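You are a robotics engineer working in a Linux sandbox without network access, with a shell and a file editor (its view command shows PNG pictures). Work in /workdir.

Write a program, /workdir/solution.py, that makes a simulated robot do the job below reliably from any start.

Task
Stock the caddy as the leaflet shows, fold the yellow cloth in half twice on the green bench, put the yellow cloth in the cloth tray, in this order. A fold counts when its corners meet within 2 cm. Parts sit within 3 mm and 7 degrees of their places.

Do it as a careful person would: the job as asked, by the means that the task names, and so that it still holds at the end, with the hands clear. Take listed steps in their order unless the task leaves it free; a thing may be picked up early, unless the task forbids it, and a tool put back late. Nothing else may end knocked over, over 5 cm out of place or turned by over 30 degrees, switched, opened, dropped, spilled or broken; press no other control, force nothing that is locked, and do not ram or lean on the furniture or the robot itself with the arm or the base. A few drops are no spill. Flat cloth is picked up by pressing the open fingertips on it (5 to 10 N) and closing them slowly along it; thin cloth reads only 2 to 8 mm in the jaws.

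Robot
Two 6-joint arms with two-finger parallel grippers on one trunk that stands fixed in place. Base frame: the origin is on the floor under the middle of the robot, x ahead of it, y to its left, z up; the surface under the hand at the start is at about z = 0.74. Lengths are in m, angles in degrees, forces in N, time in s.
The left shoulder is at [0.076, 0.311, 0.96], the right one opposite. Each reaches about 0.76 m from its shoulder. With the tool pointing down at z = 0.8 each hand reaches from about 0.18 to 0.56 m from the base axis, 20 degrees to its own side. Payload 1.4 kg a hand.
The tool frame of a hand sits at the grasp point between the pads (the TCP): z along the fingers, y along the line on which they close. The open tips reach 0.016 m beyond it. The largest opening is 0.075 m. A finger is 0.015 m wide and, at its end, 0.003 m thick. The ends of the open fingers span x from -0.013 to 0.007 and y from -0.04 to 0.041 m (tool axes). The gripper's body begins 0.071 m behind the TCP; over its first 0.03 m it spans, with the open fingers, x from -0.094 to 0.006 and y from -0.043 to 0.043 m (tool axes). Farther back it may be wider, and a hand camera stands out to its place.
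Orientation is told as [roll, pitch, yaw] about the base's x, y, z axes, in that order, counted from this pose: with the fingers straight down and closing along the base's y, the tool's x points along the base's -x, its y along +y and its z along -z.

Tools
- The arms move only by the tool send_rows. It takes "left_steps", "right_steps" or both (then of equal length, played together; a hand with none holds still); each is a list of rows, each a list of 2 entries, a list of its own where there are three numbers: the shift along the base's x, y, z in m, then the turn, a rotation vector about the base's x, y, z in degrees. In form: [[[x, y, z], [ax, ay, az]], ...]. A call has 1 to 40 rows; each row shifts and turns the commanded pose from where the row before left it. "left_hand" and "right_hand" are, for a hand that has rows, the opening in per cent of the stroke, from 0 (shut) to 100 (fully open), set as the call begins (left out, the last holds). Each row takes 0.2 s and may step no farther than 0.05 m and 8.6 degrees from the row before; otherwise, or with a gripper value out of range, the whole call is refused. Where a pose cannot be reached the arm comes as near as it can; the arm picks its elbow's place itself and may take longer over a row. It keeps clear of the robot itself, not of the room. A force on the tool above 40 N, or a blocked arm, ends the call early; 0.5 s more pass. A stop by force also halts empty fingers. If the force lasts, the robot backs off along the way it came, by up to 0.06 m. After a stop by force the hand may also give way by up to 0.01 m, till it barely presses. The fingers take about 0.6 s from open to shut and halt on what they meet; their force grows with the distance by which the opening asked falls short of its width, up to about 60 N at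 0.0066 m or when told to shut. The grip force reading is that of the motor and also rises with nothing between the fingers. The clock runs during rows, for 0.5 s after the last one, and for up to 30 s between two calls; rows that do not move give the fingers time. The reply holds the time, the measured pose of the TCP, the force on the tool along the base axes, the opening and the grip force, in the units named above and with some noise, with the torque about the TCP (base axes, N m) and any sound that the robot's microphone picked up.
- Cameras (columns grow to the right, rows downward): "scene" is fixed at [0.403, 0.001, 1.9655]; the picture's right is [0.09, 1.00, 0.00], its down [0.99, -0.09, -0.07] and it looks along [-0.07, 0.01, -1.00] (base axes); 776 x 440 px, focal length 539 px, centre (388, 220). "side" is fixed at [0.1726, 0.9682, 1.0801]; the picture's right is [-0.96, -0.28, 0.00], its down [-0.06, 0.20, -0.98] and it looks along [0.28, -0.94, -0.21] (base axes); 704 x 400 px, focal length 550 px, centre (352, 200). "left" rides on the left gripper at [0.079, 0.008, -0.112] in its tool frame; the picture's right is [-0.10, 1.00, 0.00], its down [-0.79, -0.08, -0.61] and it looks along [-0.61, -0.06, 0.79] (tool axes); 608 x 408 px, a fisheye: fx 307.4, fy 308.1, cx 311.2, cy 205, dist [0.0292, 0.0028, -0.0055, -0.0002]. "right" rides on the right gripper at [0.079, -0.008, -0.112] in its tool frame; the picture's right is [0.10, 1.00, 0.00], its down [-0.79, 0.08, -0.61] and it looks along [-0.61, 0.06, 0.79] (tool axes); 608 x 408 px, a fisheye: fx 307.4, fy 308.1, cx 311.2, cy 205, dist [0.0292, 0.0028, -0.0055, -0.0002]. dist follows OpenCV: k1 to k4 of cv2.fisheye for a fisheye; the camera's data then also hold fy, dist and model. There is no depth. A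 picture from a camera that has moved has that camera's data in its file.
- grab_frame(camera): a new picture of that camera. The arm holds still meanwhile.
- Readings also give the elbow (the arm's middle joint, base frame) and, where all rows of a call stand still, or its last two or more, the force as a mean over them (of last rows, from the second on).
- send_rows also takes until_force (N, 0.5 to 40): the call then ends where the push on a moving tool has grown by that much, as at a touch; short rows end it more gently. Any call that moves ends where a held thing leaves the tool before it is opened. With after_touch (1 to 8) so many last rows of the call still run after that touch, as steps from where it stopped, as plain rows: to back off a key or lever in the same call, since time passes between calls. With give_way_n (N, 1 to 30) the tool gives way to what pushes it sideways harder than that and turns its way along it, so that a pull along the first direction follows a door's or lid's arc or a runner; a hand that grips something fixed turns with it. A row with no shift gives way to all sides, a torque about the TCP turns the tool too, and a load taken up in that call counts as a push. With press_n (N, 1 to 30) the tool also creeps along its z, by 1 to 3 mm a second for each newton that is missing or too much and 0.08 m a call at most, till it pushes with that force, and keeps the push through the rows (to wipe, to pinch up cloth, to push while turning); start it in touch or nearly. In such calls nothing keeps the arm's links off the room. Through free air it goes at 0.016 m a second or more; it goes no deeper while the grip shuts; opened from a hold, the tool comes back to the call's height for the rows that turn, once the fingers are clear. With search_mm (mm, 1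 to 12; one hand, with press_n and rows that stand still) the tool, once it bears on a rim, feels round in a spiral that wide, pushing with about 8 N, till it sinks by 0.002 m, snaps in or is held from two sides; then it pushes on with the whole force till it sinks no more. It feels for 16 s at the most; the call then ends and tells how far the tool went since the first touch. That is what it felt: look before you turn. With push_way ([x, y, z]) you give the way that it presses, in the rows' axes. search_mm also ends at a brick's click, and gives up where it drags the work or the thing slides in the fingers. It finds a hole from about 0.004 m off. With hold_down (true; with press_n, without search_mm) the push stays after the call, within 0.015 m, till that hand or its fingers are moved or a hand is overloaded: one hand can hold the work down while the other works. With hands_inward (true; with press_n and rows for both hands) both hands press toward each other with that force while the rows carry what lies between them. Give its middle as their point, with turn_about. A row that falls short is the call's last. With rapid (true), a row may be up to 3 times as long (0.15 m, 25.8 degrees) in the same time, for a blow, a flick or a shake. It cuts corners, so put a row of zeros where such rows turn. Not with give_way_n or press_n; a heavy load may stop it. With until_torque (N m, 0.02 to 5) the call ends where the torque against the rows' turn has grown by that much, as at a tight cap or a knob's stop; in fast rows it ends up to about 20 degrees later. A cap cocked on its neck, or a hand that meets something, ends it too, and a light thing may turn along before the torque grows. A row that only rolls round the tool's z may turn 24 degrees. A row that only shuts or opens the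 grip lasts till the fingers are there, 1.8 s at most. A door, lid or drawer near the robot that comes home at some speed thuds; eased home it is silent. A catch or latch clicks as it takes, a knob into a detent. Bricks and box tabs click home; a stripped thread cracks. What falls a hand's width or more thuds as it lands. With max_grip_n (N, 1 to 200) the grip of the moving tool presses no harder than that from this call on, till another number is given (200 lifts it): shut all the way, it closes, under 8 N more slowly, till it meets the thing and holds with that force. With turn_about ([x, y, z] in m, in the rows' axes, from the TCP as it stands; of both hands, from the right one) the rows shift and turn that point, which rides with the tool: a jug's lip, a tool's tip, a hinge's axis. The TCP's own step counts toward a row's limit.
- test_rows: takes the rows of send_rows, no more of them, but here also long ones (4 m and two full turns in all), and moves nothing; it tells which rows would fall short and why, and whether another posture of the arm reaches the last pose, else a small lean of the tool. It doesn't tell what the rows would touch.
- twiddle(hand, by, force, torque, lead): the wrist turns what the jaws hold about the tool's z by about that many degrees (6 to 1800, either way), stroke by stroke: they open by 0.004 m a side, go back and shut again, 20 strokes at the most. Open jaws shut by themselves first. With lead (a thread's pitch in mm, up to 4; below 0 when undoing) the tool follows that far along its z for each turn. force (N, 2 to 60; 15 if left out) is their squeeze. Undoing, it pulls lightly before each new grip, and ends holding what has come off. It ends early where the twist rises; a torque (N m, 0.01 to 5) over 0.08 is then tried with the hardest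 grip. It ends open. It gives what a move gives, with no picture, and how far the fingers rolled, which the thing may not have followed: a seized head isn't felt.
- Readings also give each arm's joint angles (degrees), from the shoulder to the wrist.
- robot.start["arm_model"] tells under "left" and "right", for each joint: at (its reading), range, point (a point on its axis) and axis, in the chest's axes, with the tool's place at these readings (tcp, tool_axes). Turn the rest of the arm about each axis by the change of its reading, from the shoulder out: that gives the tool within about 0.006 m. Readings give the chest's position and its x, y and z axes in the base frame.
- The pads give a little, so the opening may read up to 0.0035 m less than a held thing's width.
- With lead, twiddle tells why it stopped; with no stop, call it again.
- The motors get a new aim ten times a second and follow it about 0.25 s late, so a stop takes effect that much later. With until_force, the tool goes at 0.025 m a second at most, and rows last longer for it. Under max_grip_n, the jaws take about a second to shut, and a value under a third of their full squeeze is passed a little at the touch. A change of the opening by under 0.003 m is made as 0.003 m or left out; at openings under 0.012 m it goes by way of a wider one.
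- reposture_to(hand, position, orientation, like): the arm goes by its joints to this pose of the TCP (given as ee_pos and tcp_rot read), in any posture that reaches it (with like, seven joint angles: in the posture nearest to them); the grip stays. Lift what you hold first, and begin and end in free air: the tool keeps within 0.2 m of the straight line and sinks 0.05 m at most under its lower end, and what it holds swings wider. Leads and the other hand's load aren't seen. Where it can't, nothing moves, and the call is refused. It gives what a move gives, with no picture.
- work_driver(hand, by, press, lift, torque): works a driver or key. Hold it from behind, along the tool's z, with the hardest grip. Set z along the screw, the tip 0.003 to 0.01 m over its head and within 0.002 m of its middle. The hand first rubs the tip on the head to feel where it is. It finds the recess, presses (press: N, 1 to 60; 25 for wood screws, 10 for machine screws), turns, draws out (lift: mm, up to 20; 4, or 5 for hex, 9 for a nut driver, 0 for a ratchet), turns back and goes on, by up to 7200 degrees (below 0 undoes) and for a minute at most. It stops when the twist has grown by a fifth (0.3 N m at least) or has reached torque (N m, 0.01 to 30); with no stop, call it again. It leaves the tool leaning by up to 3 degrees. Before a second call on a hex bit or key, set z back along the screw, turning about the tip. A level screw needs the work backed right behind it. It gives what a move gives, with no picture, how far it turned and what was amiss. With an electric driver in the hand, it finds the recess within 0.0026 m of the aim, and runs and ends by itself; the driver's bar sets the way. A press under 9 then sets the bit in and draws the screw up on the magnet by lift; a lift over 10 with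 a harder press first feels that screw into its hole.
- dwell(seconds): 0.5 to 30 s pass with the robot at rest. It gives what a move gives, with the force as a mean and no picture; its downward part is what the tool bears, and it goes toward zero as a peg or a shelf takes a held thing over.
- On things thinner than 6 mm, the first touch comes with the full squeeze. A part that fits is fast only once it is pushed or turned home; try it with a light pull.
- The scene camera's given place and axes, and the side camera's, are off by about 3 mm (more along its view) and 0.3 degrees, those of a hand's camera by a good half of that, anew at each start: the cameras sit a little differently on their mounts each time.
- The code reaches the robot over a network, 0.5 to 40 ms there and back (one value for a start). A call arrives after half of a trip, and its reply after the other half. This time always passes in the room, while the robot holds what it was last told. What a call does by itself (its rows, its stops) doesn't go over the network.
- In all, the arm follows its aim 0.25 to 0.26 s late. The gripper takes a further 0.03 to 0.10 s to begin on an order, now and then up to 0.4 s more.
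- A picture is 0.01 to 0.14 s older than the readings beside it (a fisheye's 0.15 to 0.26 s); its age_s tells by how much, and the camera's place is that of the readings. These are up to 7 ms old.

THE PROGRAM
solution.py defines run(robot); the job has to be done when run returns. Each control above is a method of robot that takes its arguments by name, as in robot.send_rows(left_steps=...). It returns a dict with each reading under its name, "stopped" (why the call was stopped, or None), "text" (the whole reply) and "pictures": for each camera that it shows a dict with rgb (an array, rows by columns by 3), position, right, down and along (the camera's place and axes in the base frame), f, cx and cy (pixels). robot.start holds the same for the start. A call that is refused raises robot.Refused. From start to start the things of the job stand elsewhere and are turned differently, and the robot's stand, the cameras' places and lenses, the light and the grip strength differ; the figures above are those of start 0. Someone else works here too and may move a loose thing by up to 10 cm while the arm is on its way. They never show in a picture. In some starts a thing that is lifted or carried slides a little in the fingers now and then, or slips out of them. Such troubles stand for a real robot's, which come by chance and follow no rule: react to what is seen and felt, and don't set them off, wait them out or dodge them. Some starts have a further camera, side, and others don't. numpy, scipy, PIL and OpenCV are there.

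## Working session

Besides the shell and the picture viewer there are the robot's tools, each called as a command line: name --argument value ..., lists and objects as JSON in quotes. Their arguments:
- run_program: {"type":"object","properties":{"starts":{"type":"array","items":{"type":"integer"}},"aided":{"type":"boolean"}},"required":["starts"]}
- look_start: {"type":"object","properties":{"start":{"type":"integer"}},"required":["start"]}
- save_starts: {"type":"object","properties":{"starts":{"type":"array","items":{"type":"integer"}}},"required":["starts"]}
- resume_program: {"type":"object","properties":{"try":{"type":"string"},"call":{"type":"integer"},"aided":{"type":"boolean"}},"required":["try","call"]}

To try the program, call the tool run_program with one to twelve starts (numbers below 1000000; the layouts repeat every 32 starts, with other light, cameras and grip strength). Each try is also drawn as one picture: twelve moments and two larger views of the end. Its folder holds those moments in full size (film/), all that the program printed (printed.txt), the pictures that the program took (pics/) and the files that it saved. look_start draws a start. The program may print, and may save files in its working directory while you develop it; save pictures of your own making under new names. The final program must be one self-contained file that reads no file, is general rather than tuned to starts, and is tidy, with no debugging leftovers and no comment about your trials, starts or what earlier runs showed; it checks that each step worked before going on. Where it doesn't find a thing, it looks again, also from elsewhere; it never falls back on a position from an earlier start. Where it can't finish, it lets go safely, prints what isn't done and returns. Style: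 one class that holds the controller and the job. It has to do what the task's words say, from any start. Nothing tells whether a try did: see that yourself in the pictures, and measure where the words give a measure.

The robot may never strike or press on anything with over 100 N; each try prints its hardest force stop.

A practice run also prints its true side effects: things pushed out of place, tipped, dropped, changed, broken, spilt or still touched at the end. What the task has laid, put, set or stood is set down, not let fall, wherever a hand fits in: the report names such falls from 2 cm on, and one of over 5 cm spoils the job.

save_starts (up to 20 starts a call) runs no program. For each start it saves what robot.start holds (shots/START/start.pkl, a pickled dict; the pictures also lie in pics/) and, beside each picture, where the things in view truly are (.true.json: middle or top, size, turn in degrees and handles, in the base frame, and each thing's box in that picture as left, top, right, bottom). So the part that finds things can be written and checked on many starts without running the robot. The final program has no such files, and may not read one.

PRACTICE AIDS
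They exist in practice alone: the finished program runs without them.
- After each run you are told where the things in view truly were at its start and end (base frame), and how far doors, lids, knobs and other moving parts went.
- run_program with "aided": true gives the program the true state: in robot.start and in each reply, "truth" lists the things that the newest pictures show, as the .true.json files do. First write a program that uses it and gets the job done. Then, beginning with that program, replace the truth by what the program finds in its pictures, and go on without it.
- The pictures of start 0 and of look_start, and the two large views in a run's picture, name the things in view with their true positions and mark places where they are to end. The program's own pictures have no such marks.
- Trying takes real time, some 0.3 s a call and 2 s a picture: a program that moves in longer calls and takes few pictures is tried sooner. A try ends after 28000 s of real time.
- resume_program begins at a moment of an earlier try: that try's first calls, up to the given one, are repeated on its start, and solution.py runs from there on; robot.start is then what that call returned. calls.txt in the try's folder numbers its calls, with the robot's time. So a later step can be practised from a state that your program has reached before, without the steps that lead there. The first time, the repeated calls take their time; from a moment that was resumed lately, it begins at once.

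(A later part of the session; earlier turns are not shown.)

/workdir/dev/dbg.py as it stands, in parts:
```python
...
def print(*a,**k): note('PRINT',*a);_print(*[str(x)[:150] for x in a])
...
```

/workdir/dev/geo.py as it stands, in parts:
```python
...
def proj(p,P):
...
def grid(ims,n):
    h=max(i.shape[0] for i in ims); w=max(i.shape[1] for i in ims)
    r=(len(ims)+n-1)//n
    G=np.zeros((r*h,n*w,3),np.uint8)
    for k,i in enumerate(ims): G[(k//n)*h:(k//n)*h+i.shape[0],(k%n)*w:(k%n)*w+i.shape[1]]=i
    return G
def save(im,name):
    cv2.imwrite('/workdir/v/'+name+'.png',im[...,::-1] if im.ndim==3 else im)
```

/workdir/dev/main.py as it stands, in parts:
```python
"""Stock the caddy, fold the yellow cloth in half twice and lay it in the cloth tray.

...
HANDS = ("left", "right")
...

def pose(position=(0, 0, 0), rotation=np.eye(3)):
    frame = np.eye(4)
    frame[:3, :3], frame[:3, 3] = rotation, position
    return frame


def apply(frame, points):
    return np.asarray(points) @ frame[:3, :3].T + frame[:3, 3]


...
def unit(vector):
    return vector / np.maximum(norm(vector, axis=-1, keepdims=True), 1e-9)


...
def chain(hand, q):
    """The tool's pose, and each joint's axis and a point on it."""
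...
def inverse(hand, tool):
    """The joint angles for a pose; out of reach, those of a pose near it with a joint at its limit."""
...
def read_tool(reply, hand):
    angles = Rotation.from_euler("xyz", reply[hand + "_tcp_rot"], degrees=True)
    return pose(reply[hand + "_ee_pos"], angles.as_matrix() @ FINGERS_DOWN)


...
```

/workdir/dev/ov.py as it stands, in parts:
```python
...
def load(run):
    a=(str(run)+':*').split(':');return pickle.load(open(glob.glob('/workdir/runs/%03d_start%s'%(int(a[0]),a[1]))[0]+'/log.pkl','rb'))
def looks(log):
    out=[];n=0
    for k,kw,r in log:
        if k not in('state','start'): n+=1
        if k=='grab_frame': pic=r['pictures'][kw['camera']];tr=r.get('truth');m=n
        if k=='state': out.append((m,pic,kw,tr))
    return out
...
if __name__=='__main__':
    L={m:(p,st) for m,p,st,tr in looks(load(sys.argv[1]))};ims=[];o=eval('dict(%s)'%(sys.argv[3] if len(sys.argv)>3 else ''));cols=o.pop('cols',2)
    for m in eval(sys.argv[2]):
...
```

```bash
cd /workdir; for s in 0 4 14; do grep -v "look\|find" runs/015_start$s/log.txt | sed 's/array(//g; s/)//g; s/  */ /g; s/\.0,/,/g; s/\.0]/]/g' | cut -c1-230 | head -34; done; cat > dev/pv.py <<'E'
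from ov import *
o=eval('dict(%s)'%(sys.argv[2] if len(sys.argv)>2 else ''));ims=[];W=o.get('w',324)
for run,ms in eval(sys.argv[1]):
    n=0;tr=None
    for k,kw,r in load(run):
        if k not in('state','start'): n+=1
        if k=='grab_frame' and (ms(n,kw['camera']) if callable(ms) else n in ms):
            p=r['pictures'][kw['camera']];im=p['rgb']
            if kw['camera'] in('scene','side'):
                c=[t for t in r.get('truth') or [] if t['name']=='yellow cloth'];c=np.array(c[0]['centre']) if c else np.array([.42,-.08,.74])
                u=geo.proj(p,c);s=o.get('s',.3)*p['f']/norm(c-p['position']);M=np.array([[W/2/s,0,W/2-u[0]*W/2/s],[0,W/2/s,W*.336-u[1]*W/2/s]])
                im=cv2.warpAffine(im,M,(W,int(W*.671)),flags=cv2.INTER_CUBIC)
            else:
                if 'crop' in o: x=o['crop'];im=im[x[1]:x[3],x[0]:x[2]]
                im=cv2.resize(im,(W,int(W*.671)),interpolation=cv2.INTER_AREA)
            im=np.ascontiguousarray((255*(im/255.)**.8).astype(np.uint8));cv2.putText(im,'%s %d %s'%(run,n,kw['camera'][:2]),(3,14),0,.45,(255,255,255),1);ims.append(im)
geo.save(geo.grid(ims[:o.get('n',24)],1300//W),'a');print(len(ims))
E
cd dev; python pv.py "[('15:0',lambda n,c:n>184 and c!='left')]"
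```

```text
[4 8] CLOTH start [[257, 2, 741], [287, -293, 741], [579, -248, 741], [553, 18, 741]] top 0.765 open 0.95
[4 8] {'op': 0.04, 'roll': 0, 'op2': 0.04, 'map': 1}
[19 44] left [[277, -292, 740], [584, -241, 740], [559, 6, 740], [250, -7, 740]] [np.False_, np.True_, np.True_, np.True_]
[20 44] right [[290, -293, 740], [580, -244, 740], [552, 7, 740], [261, -3, 740]] [np.True_, np.True_, np.True_, np.True_]
[20 44] CLOTH hover [[257, 2, 741], [287, -293, 741], [579, -248, 741], [553, 18, 741]] top 0.765 open 0.95
[22 49] pressed ('left', [405.7, -21.3, 749.5], [ 0.4, -0.8, 9.5], [ 0.3, 0.6, 12.6] ('right', [ 430.4, -248.4, 745. ], [-1. , 0.3, 5. ], [-2.9, 0.7, 11.8]
[25 54] closed ('left', [ 0.4, -1.4, 9.3], [ 0.6, 0.5, 12.7], 2.6 ('right', [1.7, 0.7, 4.6], [-0.8, -0.2, 12.5], 2.6
[26 55] firm ('left', 2.6 ('right', 2.2
[29 55] CLOTH pinched [[274, 4, 741], [306, -293, 741], [566, -265, 741], [530, 31, 741]] top 0.763 open 0.9
[30 58] carry ('left', [405.4, -21.9, 902.2], [-0.3, -0. , -2.8], 'm16', [-1.5, 1.3, -1.4], 2.6 ('right', [ 431.4, -248.9, 902.9], [-1.6, -0.9, -2.1], 'm16', [-0.2, -0.2, -2.7], 2.2
[32 58] CLOTH lifted [[401, 11, 760], [417, -283, 771], [430, -284, 770], [406, 10, 761]] top 0.915 open 0.1
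[33 61] carry ('left', [471.3, -8.8, 894.7], [-18.7, 12.2, -10.3], 'm0', [-1.6, 0.2, -0.4], 2.6 ('right', [ 489.1, -246.9, 904.8], [-0.9, 2. , -0.2], 'm10', [-4.7, -0.1, -1.5], 2.2
[34 66] carry ('left', [316.8, -22.2, 750.8], [ 6.8, -1.2, 2.8], 'm0', [ 3.7, -3. , 1.5], 2.6 ('right', [ 313.4, -247.5, 747.5], [ 3.4, 1.4, -0.5], 'm18', [-0.3, -0.6, 2.4], 2.2
[38 66] CLOTH laid [[449, 14, 741], [436, -282, 744], [443, -283, 745], [450, 14, 743]] top 0.76 open 0.48
[42 70] carry ('left', [310. , -20. , 836.7], [ 0. , 1. , -1.3], 'm40', [ 0.2, -0.1, -1.5], 29.5 ('right', [ 309.5, -249.1, 838.3], [-0.5, -0.2, 0.3], 'm32', [-0.3, 0.3, -1.3], 30.0
[48 80] CLOTH FOLD1 [[460, 11, 741], [437, -282, 745], [444, -283, 746], [461, 11, 742]] top 0.757 open 0.49
PRINT F1 {'op': 0.04, 'roll': 0, 'op2': 0.04, 'map': 1} [-1. 0.] [-7. 1.] [ 23. 293.] [ 17. 294.]
[48 80] [[299, -272, 740], [448, -282, 740], [464, 13, 740], [314, 15, 740]] [149.3 295.2 149.2 287. ]
[51 86] right [[321, -274, 740], [446, -288, 740], [462, 14, 740], [311, 14, 740]] [np.True_, np.True_, np.True_, np.True_]
[53 90] pressed ('right', [ 384.6, -132.9, 745.7], [-0.5, 0.5, 5.7], [-0.5, 0.3, 14.4]
[55 95] closed ('right', [-0.6, 0.2, 5.2], [-0.3, 0.9, 12.8], 7.2
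[56 96] firm ('right', 2.9
[58 96] CLOTH pinched [[469, -11, 741], [451, -263, 741], [458, -265, 742], [470, -10, 743]] top 0.78 open 0.44
[59 99] carry ('right', [ 384.3, -135.6, 901.8], [-0.2, -2.6, -3.2], 'm20', [ 0.9, -0.5, -2. ], 2.9
[61 99] CLOTH lifted [[475, -115, 785], [469, -134, 780], [483, -129, 790], [474, -106, 787]] top 0.932 open 0.08
[62 101] carry ('right', [383.4, -44.3, 904.3], [-2.1, -1.3, -0.7], 'm13', [-3.9, -2.3, -1.3], 2.9
[63 106] carry ('right', [ 383.4, -219.8, 751.1], [-0. , 3.2, 3.1], 'm20', [0.4, 0.4, 4.1], 2.9
[66 106] CLOTH laid [[481, -109, 741], [463, -106, 741], [481, -119, 741], [482, -106, 743]] top 0.786 open 0.25
[69 110] carry ('right', [ 384.3, -222.5, 835.9], [ 0.9, 0.4, -2.1], 'm37', [-0.2, -0.1, -1.9], 30.0
[73 113] CLOTH FOLD2 [[481, -108, 741], [464, -106, 741], [481, -119, 741], [483, -105, 743]] top 0.766 open 0.26
PRINT F2 [[4, 2], [-13, 4], [4, -10], [6, 4]] 21.400934559032695
[73 113] [[309, -218, 740], [453, -253, 740], [481, -104, 740], [333, -68, 740]] [148.2 151.6 152.1 151.6]
[4 6] CLOTH start [[243, 95, 741], [319, -191, 741], [600, -101, 741], [533, 156, 741]] top 0.766 open 0.95
[4 6] {'op': 0.03, 'roll': 20, 'op2': 0.05}
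[20 41] left [[324, -198, 740], [606, -100, 740], [542, 153, 740], [247, 95, 740]] [np.True_, np.True_, np.True_, np.True_]
[21 41] right [[326, -190, 740], [604, -95, 740], [539, 164, 740], [245, 100, 740]] [np.True_, np.True_, np.True_, np.True_]
[21 41] CLOTH hover [[243, 95, 741], [319, -191, 741], [600, -101, 741], [533, 156, 741]] top 0.766 open 0.95
[23 46] pressed ('left', [399.8, 105. , 745.6], [1.1, 0.9, 5.6], [ 2.4, -0.8, 12.6] ('right', [ 460.7, -123.1, 744.4], [2.1, 0.6, 4.4], [ 2.3, 1.2, 11.3]
[26 51] closed ('left', [ 0.6, -0.6, 5.5], [ 0.2, 1.1, 13.5], 6.6 ('right', [1.6, 0.3, 3.2], [-0.4, -0.2, 10.6], 2.4
[27 52] firm ('left', 1.8 ('right', 2.4
[30 52] CLOTH pinched [[260, 104, 741], [331, -187, 741], [578, -131, 741], [516, 153, 741]] top 0.764 open 0.89
[31 55] carry ('left', [399.1, 105. , 903.3], [-0. , 1.4, -1.7], 'm26', [-0.6, -0.4, -1.6], 1.8 ('right', [ 458.8, -124.2, 901.3], [-1.5, -0.8, -3.7], 'm10', [ 0. , 0.1, -2. ], 2.4
[33 55] CLOTH lifted [[314, 125, 801], [440, -136, 750], [525, -137, 798], [390, 115, 761]] top 0.912 open 0.23
[34 57] carry ('left', [488.8, 108.2, 904.2], [-1.2, 0.6, -0.8], 'm29', [ 0.3, -0.3, 0.9], 1.8 ('right', [ 489.4, -127.9, 902.1], [-0.6, -0.5, -2.9], 'm17', [3.1, 0.5, 0.4], 2.4
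[35 62] carry ('left', [309.7, 107.9, 747.5], [-0.3, 0.3, -0.5], 'm28', [0.7, 0. , 1.5], 1.8 ('right', [ 310.1, -128.4, 746.8], [ 0.1, -0.9, -1.2], 'm24', [2. , 0.3, 1.6], 2.4
[39 62] CLOTH laid [[392, 161, 741], [456, -131, 742], [421, -172, 741], [440, 124, 741]] top 0.763 open 0.5
[43 66] carry ('left', [309. , 107.7, 837.8], [-1. , 0.1, -0.2], 'm29', [ 0.1, -0.4, -2. ], 29.7 ('right', [ 309.2, -128.1, 836.9], [-0.8, -0.7, -1.1], 'm26', [ 0.4, 0.1, -2.1], 30.4
[48 72] CLOTH FOLD1 [[397, 162, 741], [457, -131, 742], [424, -172, 741], [445, 124, 741]] top 0.765 open 0.51
PRINT F1 {'op': 0.03, 'roll': 20, 'op2': 0.05} [-48. 38.] [33. 41.] [-60. 293.] [ 21. 296.]
[48 72] [[308, -156, 740], [459, -174, 740], [455, 177, 740], [302, 135, 740]] [151.6 351. 158. 291.4]
[51 78] right [[332, -164, 740], [460, -173, 740], [451, 172, 740], [303, 133, 740]] [np.True_, np.True_, np.True_, np.True_]
[53 82] pressed ('right', [385.6, -8.3, 744.5], [-0.8, -0.2, 4.5], [-2.5, -2.9, 8.9]
[55 88] closed ('right', [0.2, 1.9, 3.3], [-1.7, -0.7, 9.5], 2.1
[56 89] firm ('right', 2.1
[58 89] CLOTH pinched [[400, 156, 741], [457, -125, 742], [428, -155, 741], [445, 114, 741]] top 0.777 open 0.47
[59 92] carry ('right', [384.7, -6.4, 900.3], [-1.8, -0.3, -4.7], 'm9', [-0.3, -1. , -2.3], 2.1
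[61 92] CLOTH lifted [[369, 149, 741], [419, -132, 742], [441, -14, 751], [438, 0, 779]] top 0.913 open 0.24
[62 95] carry ('right', [380.7, 82.5, 900.2], [-0.6, -1.2, -4.8], 'm11', [2.8, 3.1, 0.9], 2.1
[63 99] carry ('right', [392. , -96.3, 748.9], [ 0.2, -0.3, 0.9], 'm31', [0.3, 1.5, 1.6], 2.1
[66 99] CLOTH laid [[384, 130, 741], [381, -97, 742], [436, -1, 745], [429, 27, 743]] top 0.786 open 0.26
[69 103] carry ('right', [391.2, -96.6, 835.5], [-0.7, -0.6, -2.5], 'm44', [ 0. , -0.9, -1.5], 30.1
[73 107] CLOTH FOLD2 [[382, 135, 741], [381, -97, 742], [436, 0, 744], [429, 29, 741]] top 0.787 open 0.27
PRINT F2 [[-25, 118], [-26, -114], [29, -17], [22, 12]] 232.00431030478723
[73 107] [[324, -113, 740], [464, -102, 740], [414, 133, 740], [296, 107, 740]] [140.5 239.6 120.6 221.1]
[4 8] CLOTH start [[257, 55, 741], [256, -241, 741], [551, -227, 741], [553, 40, 741]] top 0.765 open 0.95
[4 8] {'op': 0.025, 'roll': 30, 'op2': 0.03}
[20 43] left [[249, -253, 740], [552, -229, 740], [552, 39, 740], [250, 54, 740]] [np.True_, np.True_, np.True_, np.True_]
[21 43] right [[254, -244, 740], [553, -223, 740], [549, 33, 740], [254, 50, 740]] [np.True_, np.True_, np.True_, np.True_]
[21 43] CLOTH hover [[257, 55, 741], [256, -241, 741], [551, -227, 741], [553, 40, 741]] top 0.765 open 0.95
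[23 47] pressed ('left', [399.6, 25.8, 746.1], [-0.3, -0.3, 6.1], [-1.7, 0.9, 12.3] ('right', [ 399.3, -213.2, 744.5], [-2.7, 0.2, 4.5], [-0.8, 1.1, 12.3]
[26 51] closed ('left', [-0.7, -0.3, 5.9], [-0.6, 0.2, 13.7], 8.8 ('right', [-1.4, -0.1, 4.2], [-0.2, 0.7, 13.2], 11.799999999999999
[27 52] firm ('left', 0.0 ('right', 1.3
[30 52] CLOTH pinched [[260, 51, 741], [276, -247, 741], [527, -259, 741], [553, 39, 741]] top 0.757 open 0.94
 TEXT send_rows stopped in row 5 (left hand: the held thing left the tool; the commanded pose is now the measured one ['stopped in row 5 (left hand: the held thing left the tool; the commanded pose is now the measured one']
Traceback (most recent call last:
 File "solution.py", line 1374, in run
 try: experiment(j
 ~~~~~~~~~~^^^
 File "solution.py", line 1453, in experiment
 layd(j,F,gr,np.[.31,F[1,3],TABLE],0,V['roll']*DEG,.18,.008
 ~~~~^^^^^^^^^^^^^^^^^^^^^^^^^^^^^^^^^^^^^^^^^^^^^^^^^^^^^^^^^^^^^^
 File "solution.py", line 1400, in layd
 carry(j,[blend(F,up,k/6 for k in range(1,7],grasps,pace=.025
 ~~~~~^^^^^^^^^^^^^^^^^^^^^^^^^^^^^^^^^^^^^^^^^^^^^^^^^^^^^^^^^^
 File "solution.py", line 1396, in carry
 j.follow({h:[inverse(h,f@g for f in frames] for h,g in grasps.items(},**k
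 ~~~~~~~~^^^^^^^^^^^^^^^^^^^^^^^^^^^^^^^^^^^^^^^^^^^^^^^^^^^^^^^^^^^^^^^^^^^^
 File "solution.py", line 1365, in follow
 Job.follow(s,paths,**kw
 ~~~~~~~~~~^^^^^^^^^^^^^^
 File "solution.py", line 967, in follow
 self.send({hand: steps + [STILL] * settle for hand, steps in rows.items(}, turned_at
 ~~~~~~~~~^^^^^^^^^^^^^^^^^^^^^^^^^^^^^^^^^^^^^^^^^^^^^^^^^^^^^^^^^^^^^^^^^^^^^^^^^^^^^
 File "solution.py", line 937, in send
 raise RuntimeError(trouble
RuntimeError: stopped in row 5 (left hand: the held thing left the tool; the commanded pose is now the measured one
Traceback (most recent call last):
  File "/workdir/dev/pv.py", line 17, in <module>
    geo.save(geo.grid(ims[:o.get('n',24)],1300//W),'a');print(len(ims))
             ~~~~~~~~^^^^^^^^^^^^^^^^^^^^^^^^^^^^^
  File "/workdir/dev/geo.py", line 28, in grid
    h=max(i.shape[0] for i in ims); w=max(i.shape[1] for i in ims)
ValueError: max() iterable argument is empty
```

View /workdir/v/a.png

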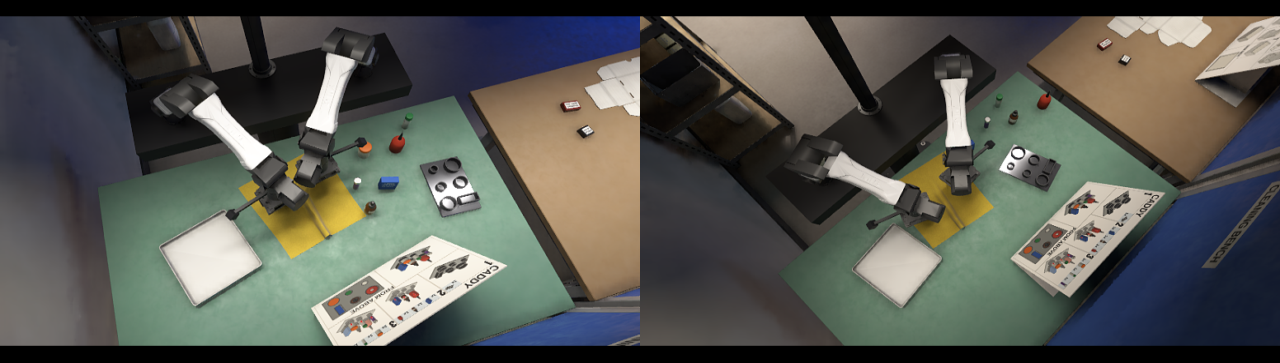

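```bash
cd /workdir/dev; python pv.py "[('15:0',lambda n,c:n>22 and c!='left')]"
```

```text
26
```

View /workdir/v/a.png

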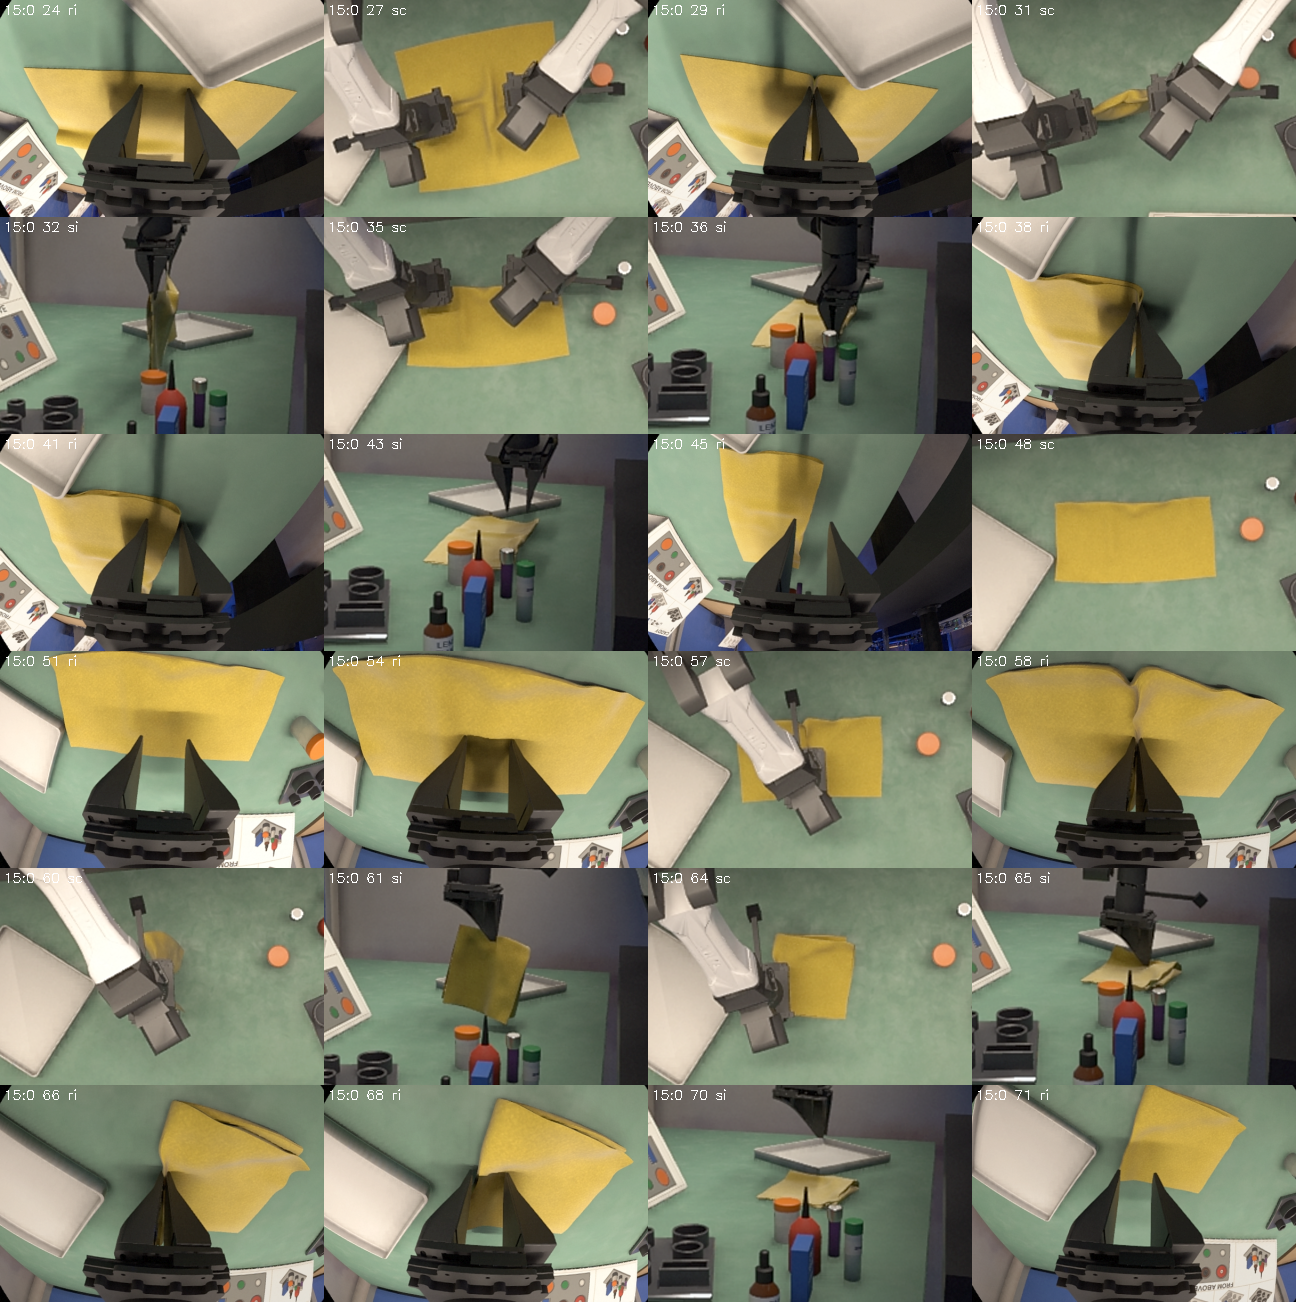

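```bash
cd /workdir/dev; python pv.py "[('15:4',[28,32,36,48,57,59]),('15:8',lambda n,c:n>26 and n not in(42,43,44,45,51,54,60,61,69,70,71,72) and c!='left')]" "w=260,n=20"; grep "CLOTH\|firm" ../runs/015_start8/log.txt | cut -c1-150; python - <<'E'
from main import *;import pickle,re
R=pickle.load(open('../runs/015_start0/arms.pkl','rb'));print(len(R));print(R[0][1][:700])
E
```

```text
22
[4 7] CLOTH start [[248.0, 16.0, 741.0], [247.0, -280.0, 741.0], [542.0, -266.0, 741.0], [544.0, 1.0, 741.0]] top 0.765 open 0.95
[20 37] CLOTH hover [[248.0, 16.0, 741.0], [247.0, -280.0, 741.0], [542.0, -266.0, 741.0], [544.0, 1.0, 741.0]] top 0.765 open 0.95
[26 48] firm ('left', 3.4) ('right', 2.3)
[29 48] CLOTH pinched [[262.0, 11.0, 741.0], [278.0, -287.0, 741.0], [517.0, -287.0, 741.0], [524.0, 11.0, 741.0]] top 0.764 open 0.87
[32 52] CLOTH lifted [[385.0, 12.0, 761.0], [363.0, -276.0, 779.0], [383.0, -289.0, 780.0], [391.0, 6.0, 760.0]] top 0.919 open 0.11
[38 58] CLOTH laid [[440.0, 15.0, 741.0], [419.0, -267.0, 741.0], [439.0, -285.0, 743.0], [441.0, 14.0, 743.0]] top 0.762 open 0.48
[48 72] CLOTH FOLD1 [[442.0, 15.0, 741.0], [421.0, -269.0, 741.0], [442.0, -285.0, 742.0], [443.0, 13.0, 742.0]] top 0.756 open 0.5
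[56 88] firm ('right', 2.9)
[58 88] CLOTH pinched [[450.0, -12.0, 741.0], [427.0, -238.0, 741.0], [449.0, -253.0, 743.0], [450.0, -14.0, 743.0]] top 0.773 open 0.42
[61 92] CLOTH lifted [[435.0, -123.0, 770.0], [428.0, -133.0, 797.0], [448.0, -151.0, 790.0], [440.0, -119.0, 783.0]] top 0.934 open 0.08
[66 99] CLOTH laid [[429.0, -85.0, 741.0], [433.0, -123.0, 749.0], [450.0, -114.0, 741.0], [446.0, -100.0, 749.0]] top 0.778 open 0.26
[73 106] CLOTH FOLD2 [[429.0, -84.0, 741.0], [434.0, -121.0, 750.0], [450.0, -114.0, 741.0], [447.0, -98.0, 752.0]] top 0.773 open 0.28
160
every row is in reach
```

View /workdir/v/a.png

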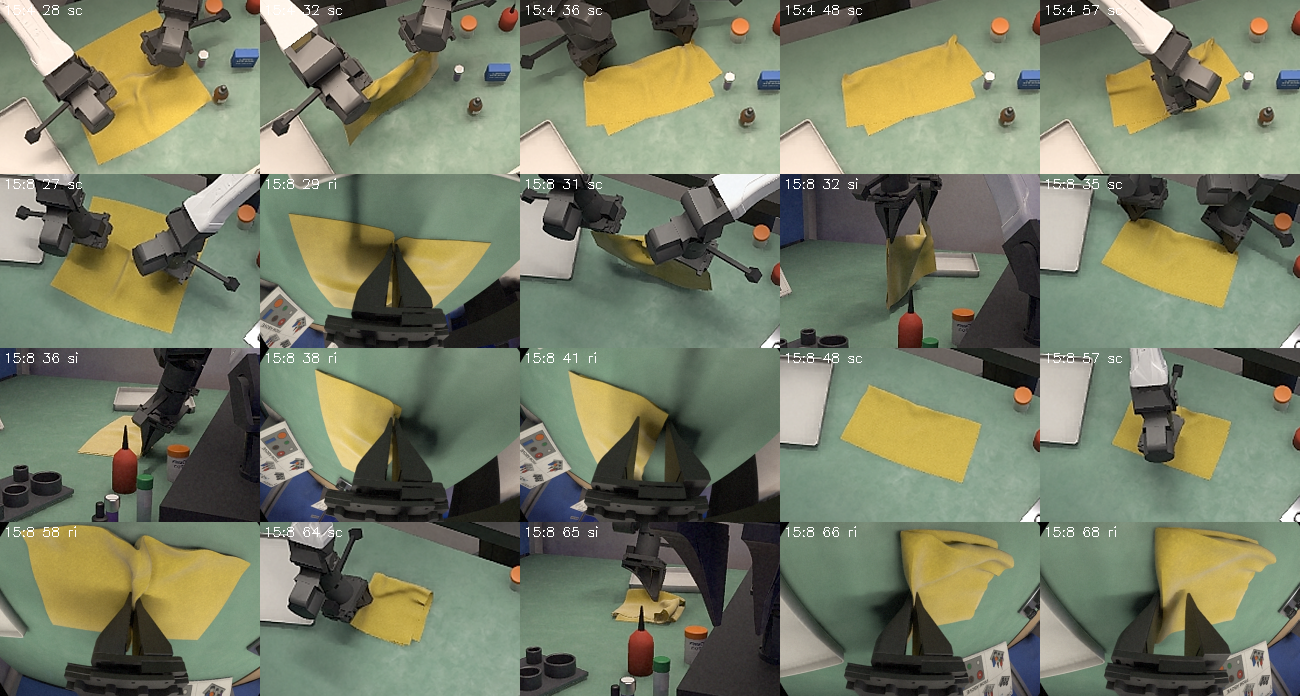

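```bash
cd /workdir/dev; python - <<'E'
from main import *;import pickle,re
from scipy.spatial.distance import cdist
np.set_printoptions(precision=0,suppress=True,linewidth=200)
R=pickle.load(open('../runs/015_start0/arms.pkl','rb'))
import collections
print(collections.Counter(re.sub(r'[\d.]+','#',t)[:90] for P,t in R).most_common(6))
print([t for P,t in R if 'other' in t][:2])
E
```

```text
[('every row is in reach', 122), ('left hand would fall short: row # (row #: the arm would meet the other arm; short by # m a', 32), ('right hand would fall short: row # (row #: the arm would meet the other arm; short by # m ', 6)]
['left hand would fall short: row 31 (row 31: the arm would meet the other arm; short by 0.004 m and 0.0 degrees; another posture of the arm reaches the last pose)', 'left hand would fall short: row 25 (row 25: the arm would meet the other arm; short by 0.005 m and 0.0 degrees; another posture of the arm reaches the last pose)']
```

```bash
cd /workdir/dev; cat > armarm.py <<'E'
from ov import *;import re
from scipy.spatial.distance import cdist
np.set_printoptions(precision=0,suppress=True,linewidth=200)
R=pickle.load(open('../runs/015_start0/arms.pkl','rb'));log=load('15:0');n=0
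for k,kw,r in log:
    if k not in('state','start'): n+=1
    if n==17 and k=='send_rows': q0={h:inverse(h,read_tool(r,h)) for h in HANDS}
def balls(h,q):
    t,ax,j=chain(h,q)
    return np.r_[np.linspace(j[2],j[3],5),[j[4]],apply(t,[[-.044,0,-.12],[-.045,0,-.08],[-.02,0,-.03],[0,0,0],[.079,0,-.112]]),[j[4]+.04*unit(j[4]-j[3])]]
bad=[];ok=[]
for P,t in R:
    for h,o in(HANDS,HANDS[::-1]):
        m=re.search(h+r' hand would fall short: rows? (\d+)',t);k=int(m[1])-4 if m else 99
        if k<=0: continue
        for i,p in enumerate(P[h][:k+1]):
            d=cdist(balls(h,inverse(h,p)),balls(o,q0[o]))
            (bad if i==k else ok).append(d)
bad,ok=np.array(bad),np.array(ok);print(len(bad),len(ok))
from scipy.optimize import minimize
def m(D,r): return (D-r[:,None]-r).min((1,2))
r=minimize(lambda r:(m(bad,r)**2).mean()*5+(np.minimum(m(ok,r),0)**2).sum()/len(bad)+1e-3*((r-.05)**2).sum(),np.full(12,.055),method='Powell').x
print(r*1000,np.sort(m(bad,r))*1000,np.sort(m(ok,r))[:10]*1000)
E
python armarm.py
```

```text
38 9009
[ 50. 158.  50.  42.  -7.  22.   7.   4.   2.   5.  50.  12.] [-16.  -3.  15.  36.  74.  76.  78.  86.  96. 104. 106. 107. 108. 117. 126. 131. 137. 138. 145. 149. 152. 154. 157. 163. 163. 166. 168. 168. 168. 172. 182. 190. 198. 204. 213. 214. 233. 240.] [-96. -92. -88. -86. -84. -84. -83. -83. -82. -82.]
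```

```bash
cd /workdir/dev; cat >> armarm.py <<'E'
print(q0)
for P,t in R[:14]:
    m=re.search(r'(\w+) hand would fall short: rows? (\d+)',t);k=int(m[2])-4 if m else 28
    d=cdist(balls('left',inverse('left',P['left'][k])),balls('right',inverse('right',P['right'][k])))
    print(m and m[1],k,round(d.min()*1000),np.unravel_index(d.argmin(),d.shape),P['left'][k][:3,3]*1000,P['right'][k][:3,3]*1000)
E
python armarm.py | tail -16 | sed 's/np.int64//g'
```

```text
[ 50. 158.  50.  42.  -7.  22.   7.   4.   2.   5.  50.  12.] [-16.  -3.  15.  36.  74.  76.  78.  86.  96. 104. 106. 107. 108. 117. 126. 131. 137. 138. 145. 149. 152. 154. 157. 163. 163. 166. 168. 168. 168. 172. 182. 190. 198. 204. 213. 214. 233. 240.] [-96. -92. -88. -86. -84. -84. -83. -83. -82. -82.]
{'left': array([-1.,  1., -0.,  1., -0.,  1.]), 'right': array([ 0.,  0.,  0.,  1.,  0., -2.])}
None 28 58 ((8), (8)) [440. -55. 770.] [ 415. -110.  770.]
left 27 56 ((7), (7)) [502.  86. 900.] [472.  22. 900.]
left 21 82 ((7), (7)) [434. -16. 770.] [ 382. -135.  770.]
None 28 15 ((7), (7)) [395. -44. 770.] [ 415. -101.  770.]
None 28 45 ((8), (8)) [358. -24. 770.] [378. -80. 770.]
None 28 5 ((6), (6)) [352.  99. 770.] [344.  39. 770.]
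None 28 57 ((8), (8)) [391. -72. 770.] [ 370. -128.  770.]
None 28 4 ((7), (7)) [500. 117. 770.] [498.  57. 770.]
None 28 51 ((11), (11)) [457.  56. 900.] [437.  -1. 900.]
None 28 54 ((8), (8)) [318.  57. 900.] [293.   2. 900.]
None 28 59 ((6), (11)) [323. -48. 900.] [ 327. -108.  900.]
left 21 112 ((11), (11)) [471.  71. 900.] [456. -58. 900.]
None 28 26 ((7), (7)) [419. -54. 900.] [ 442. -109.  900.]
None 28 33 ((11), (11)) [391. 123. 770.] [405.  65. 770.]
```

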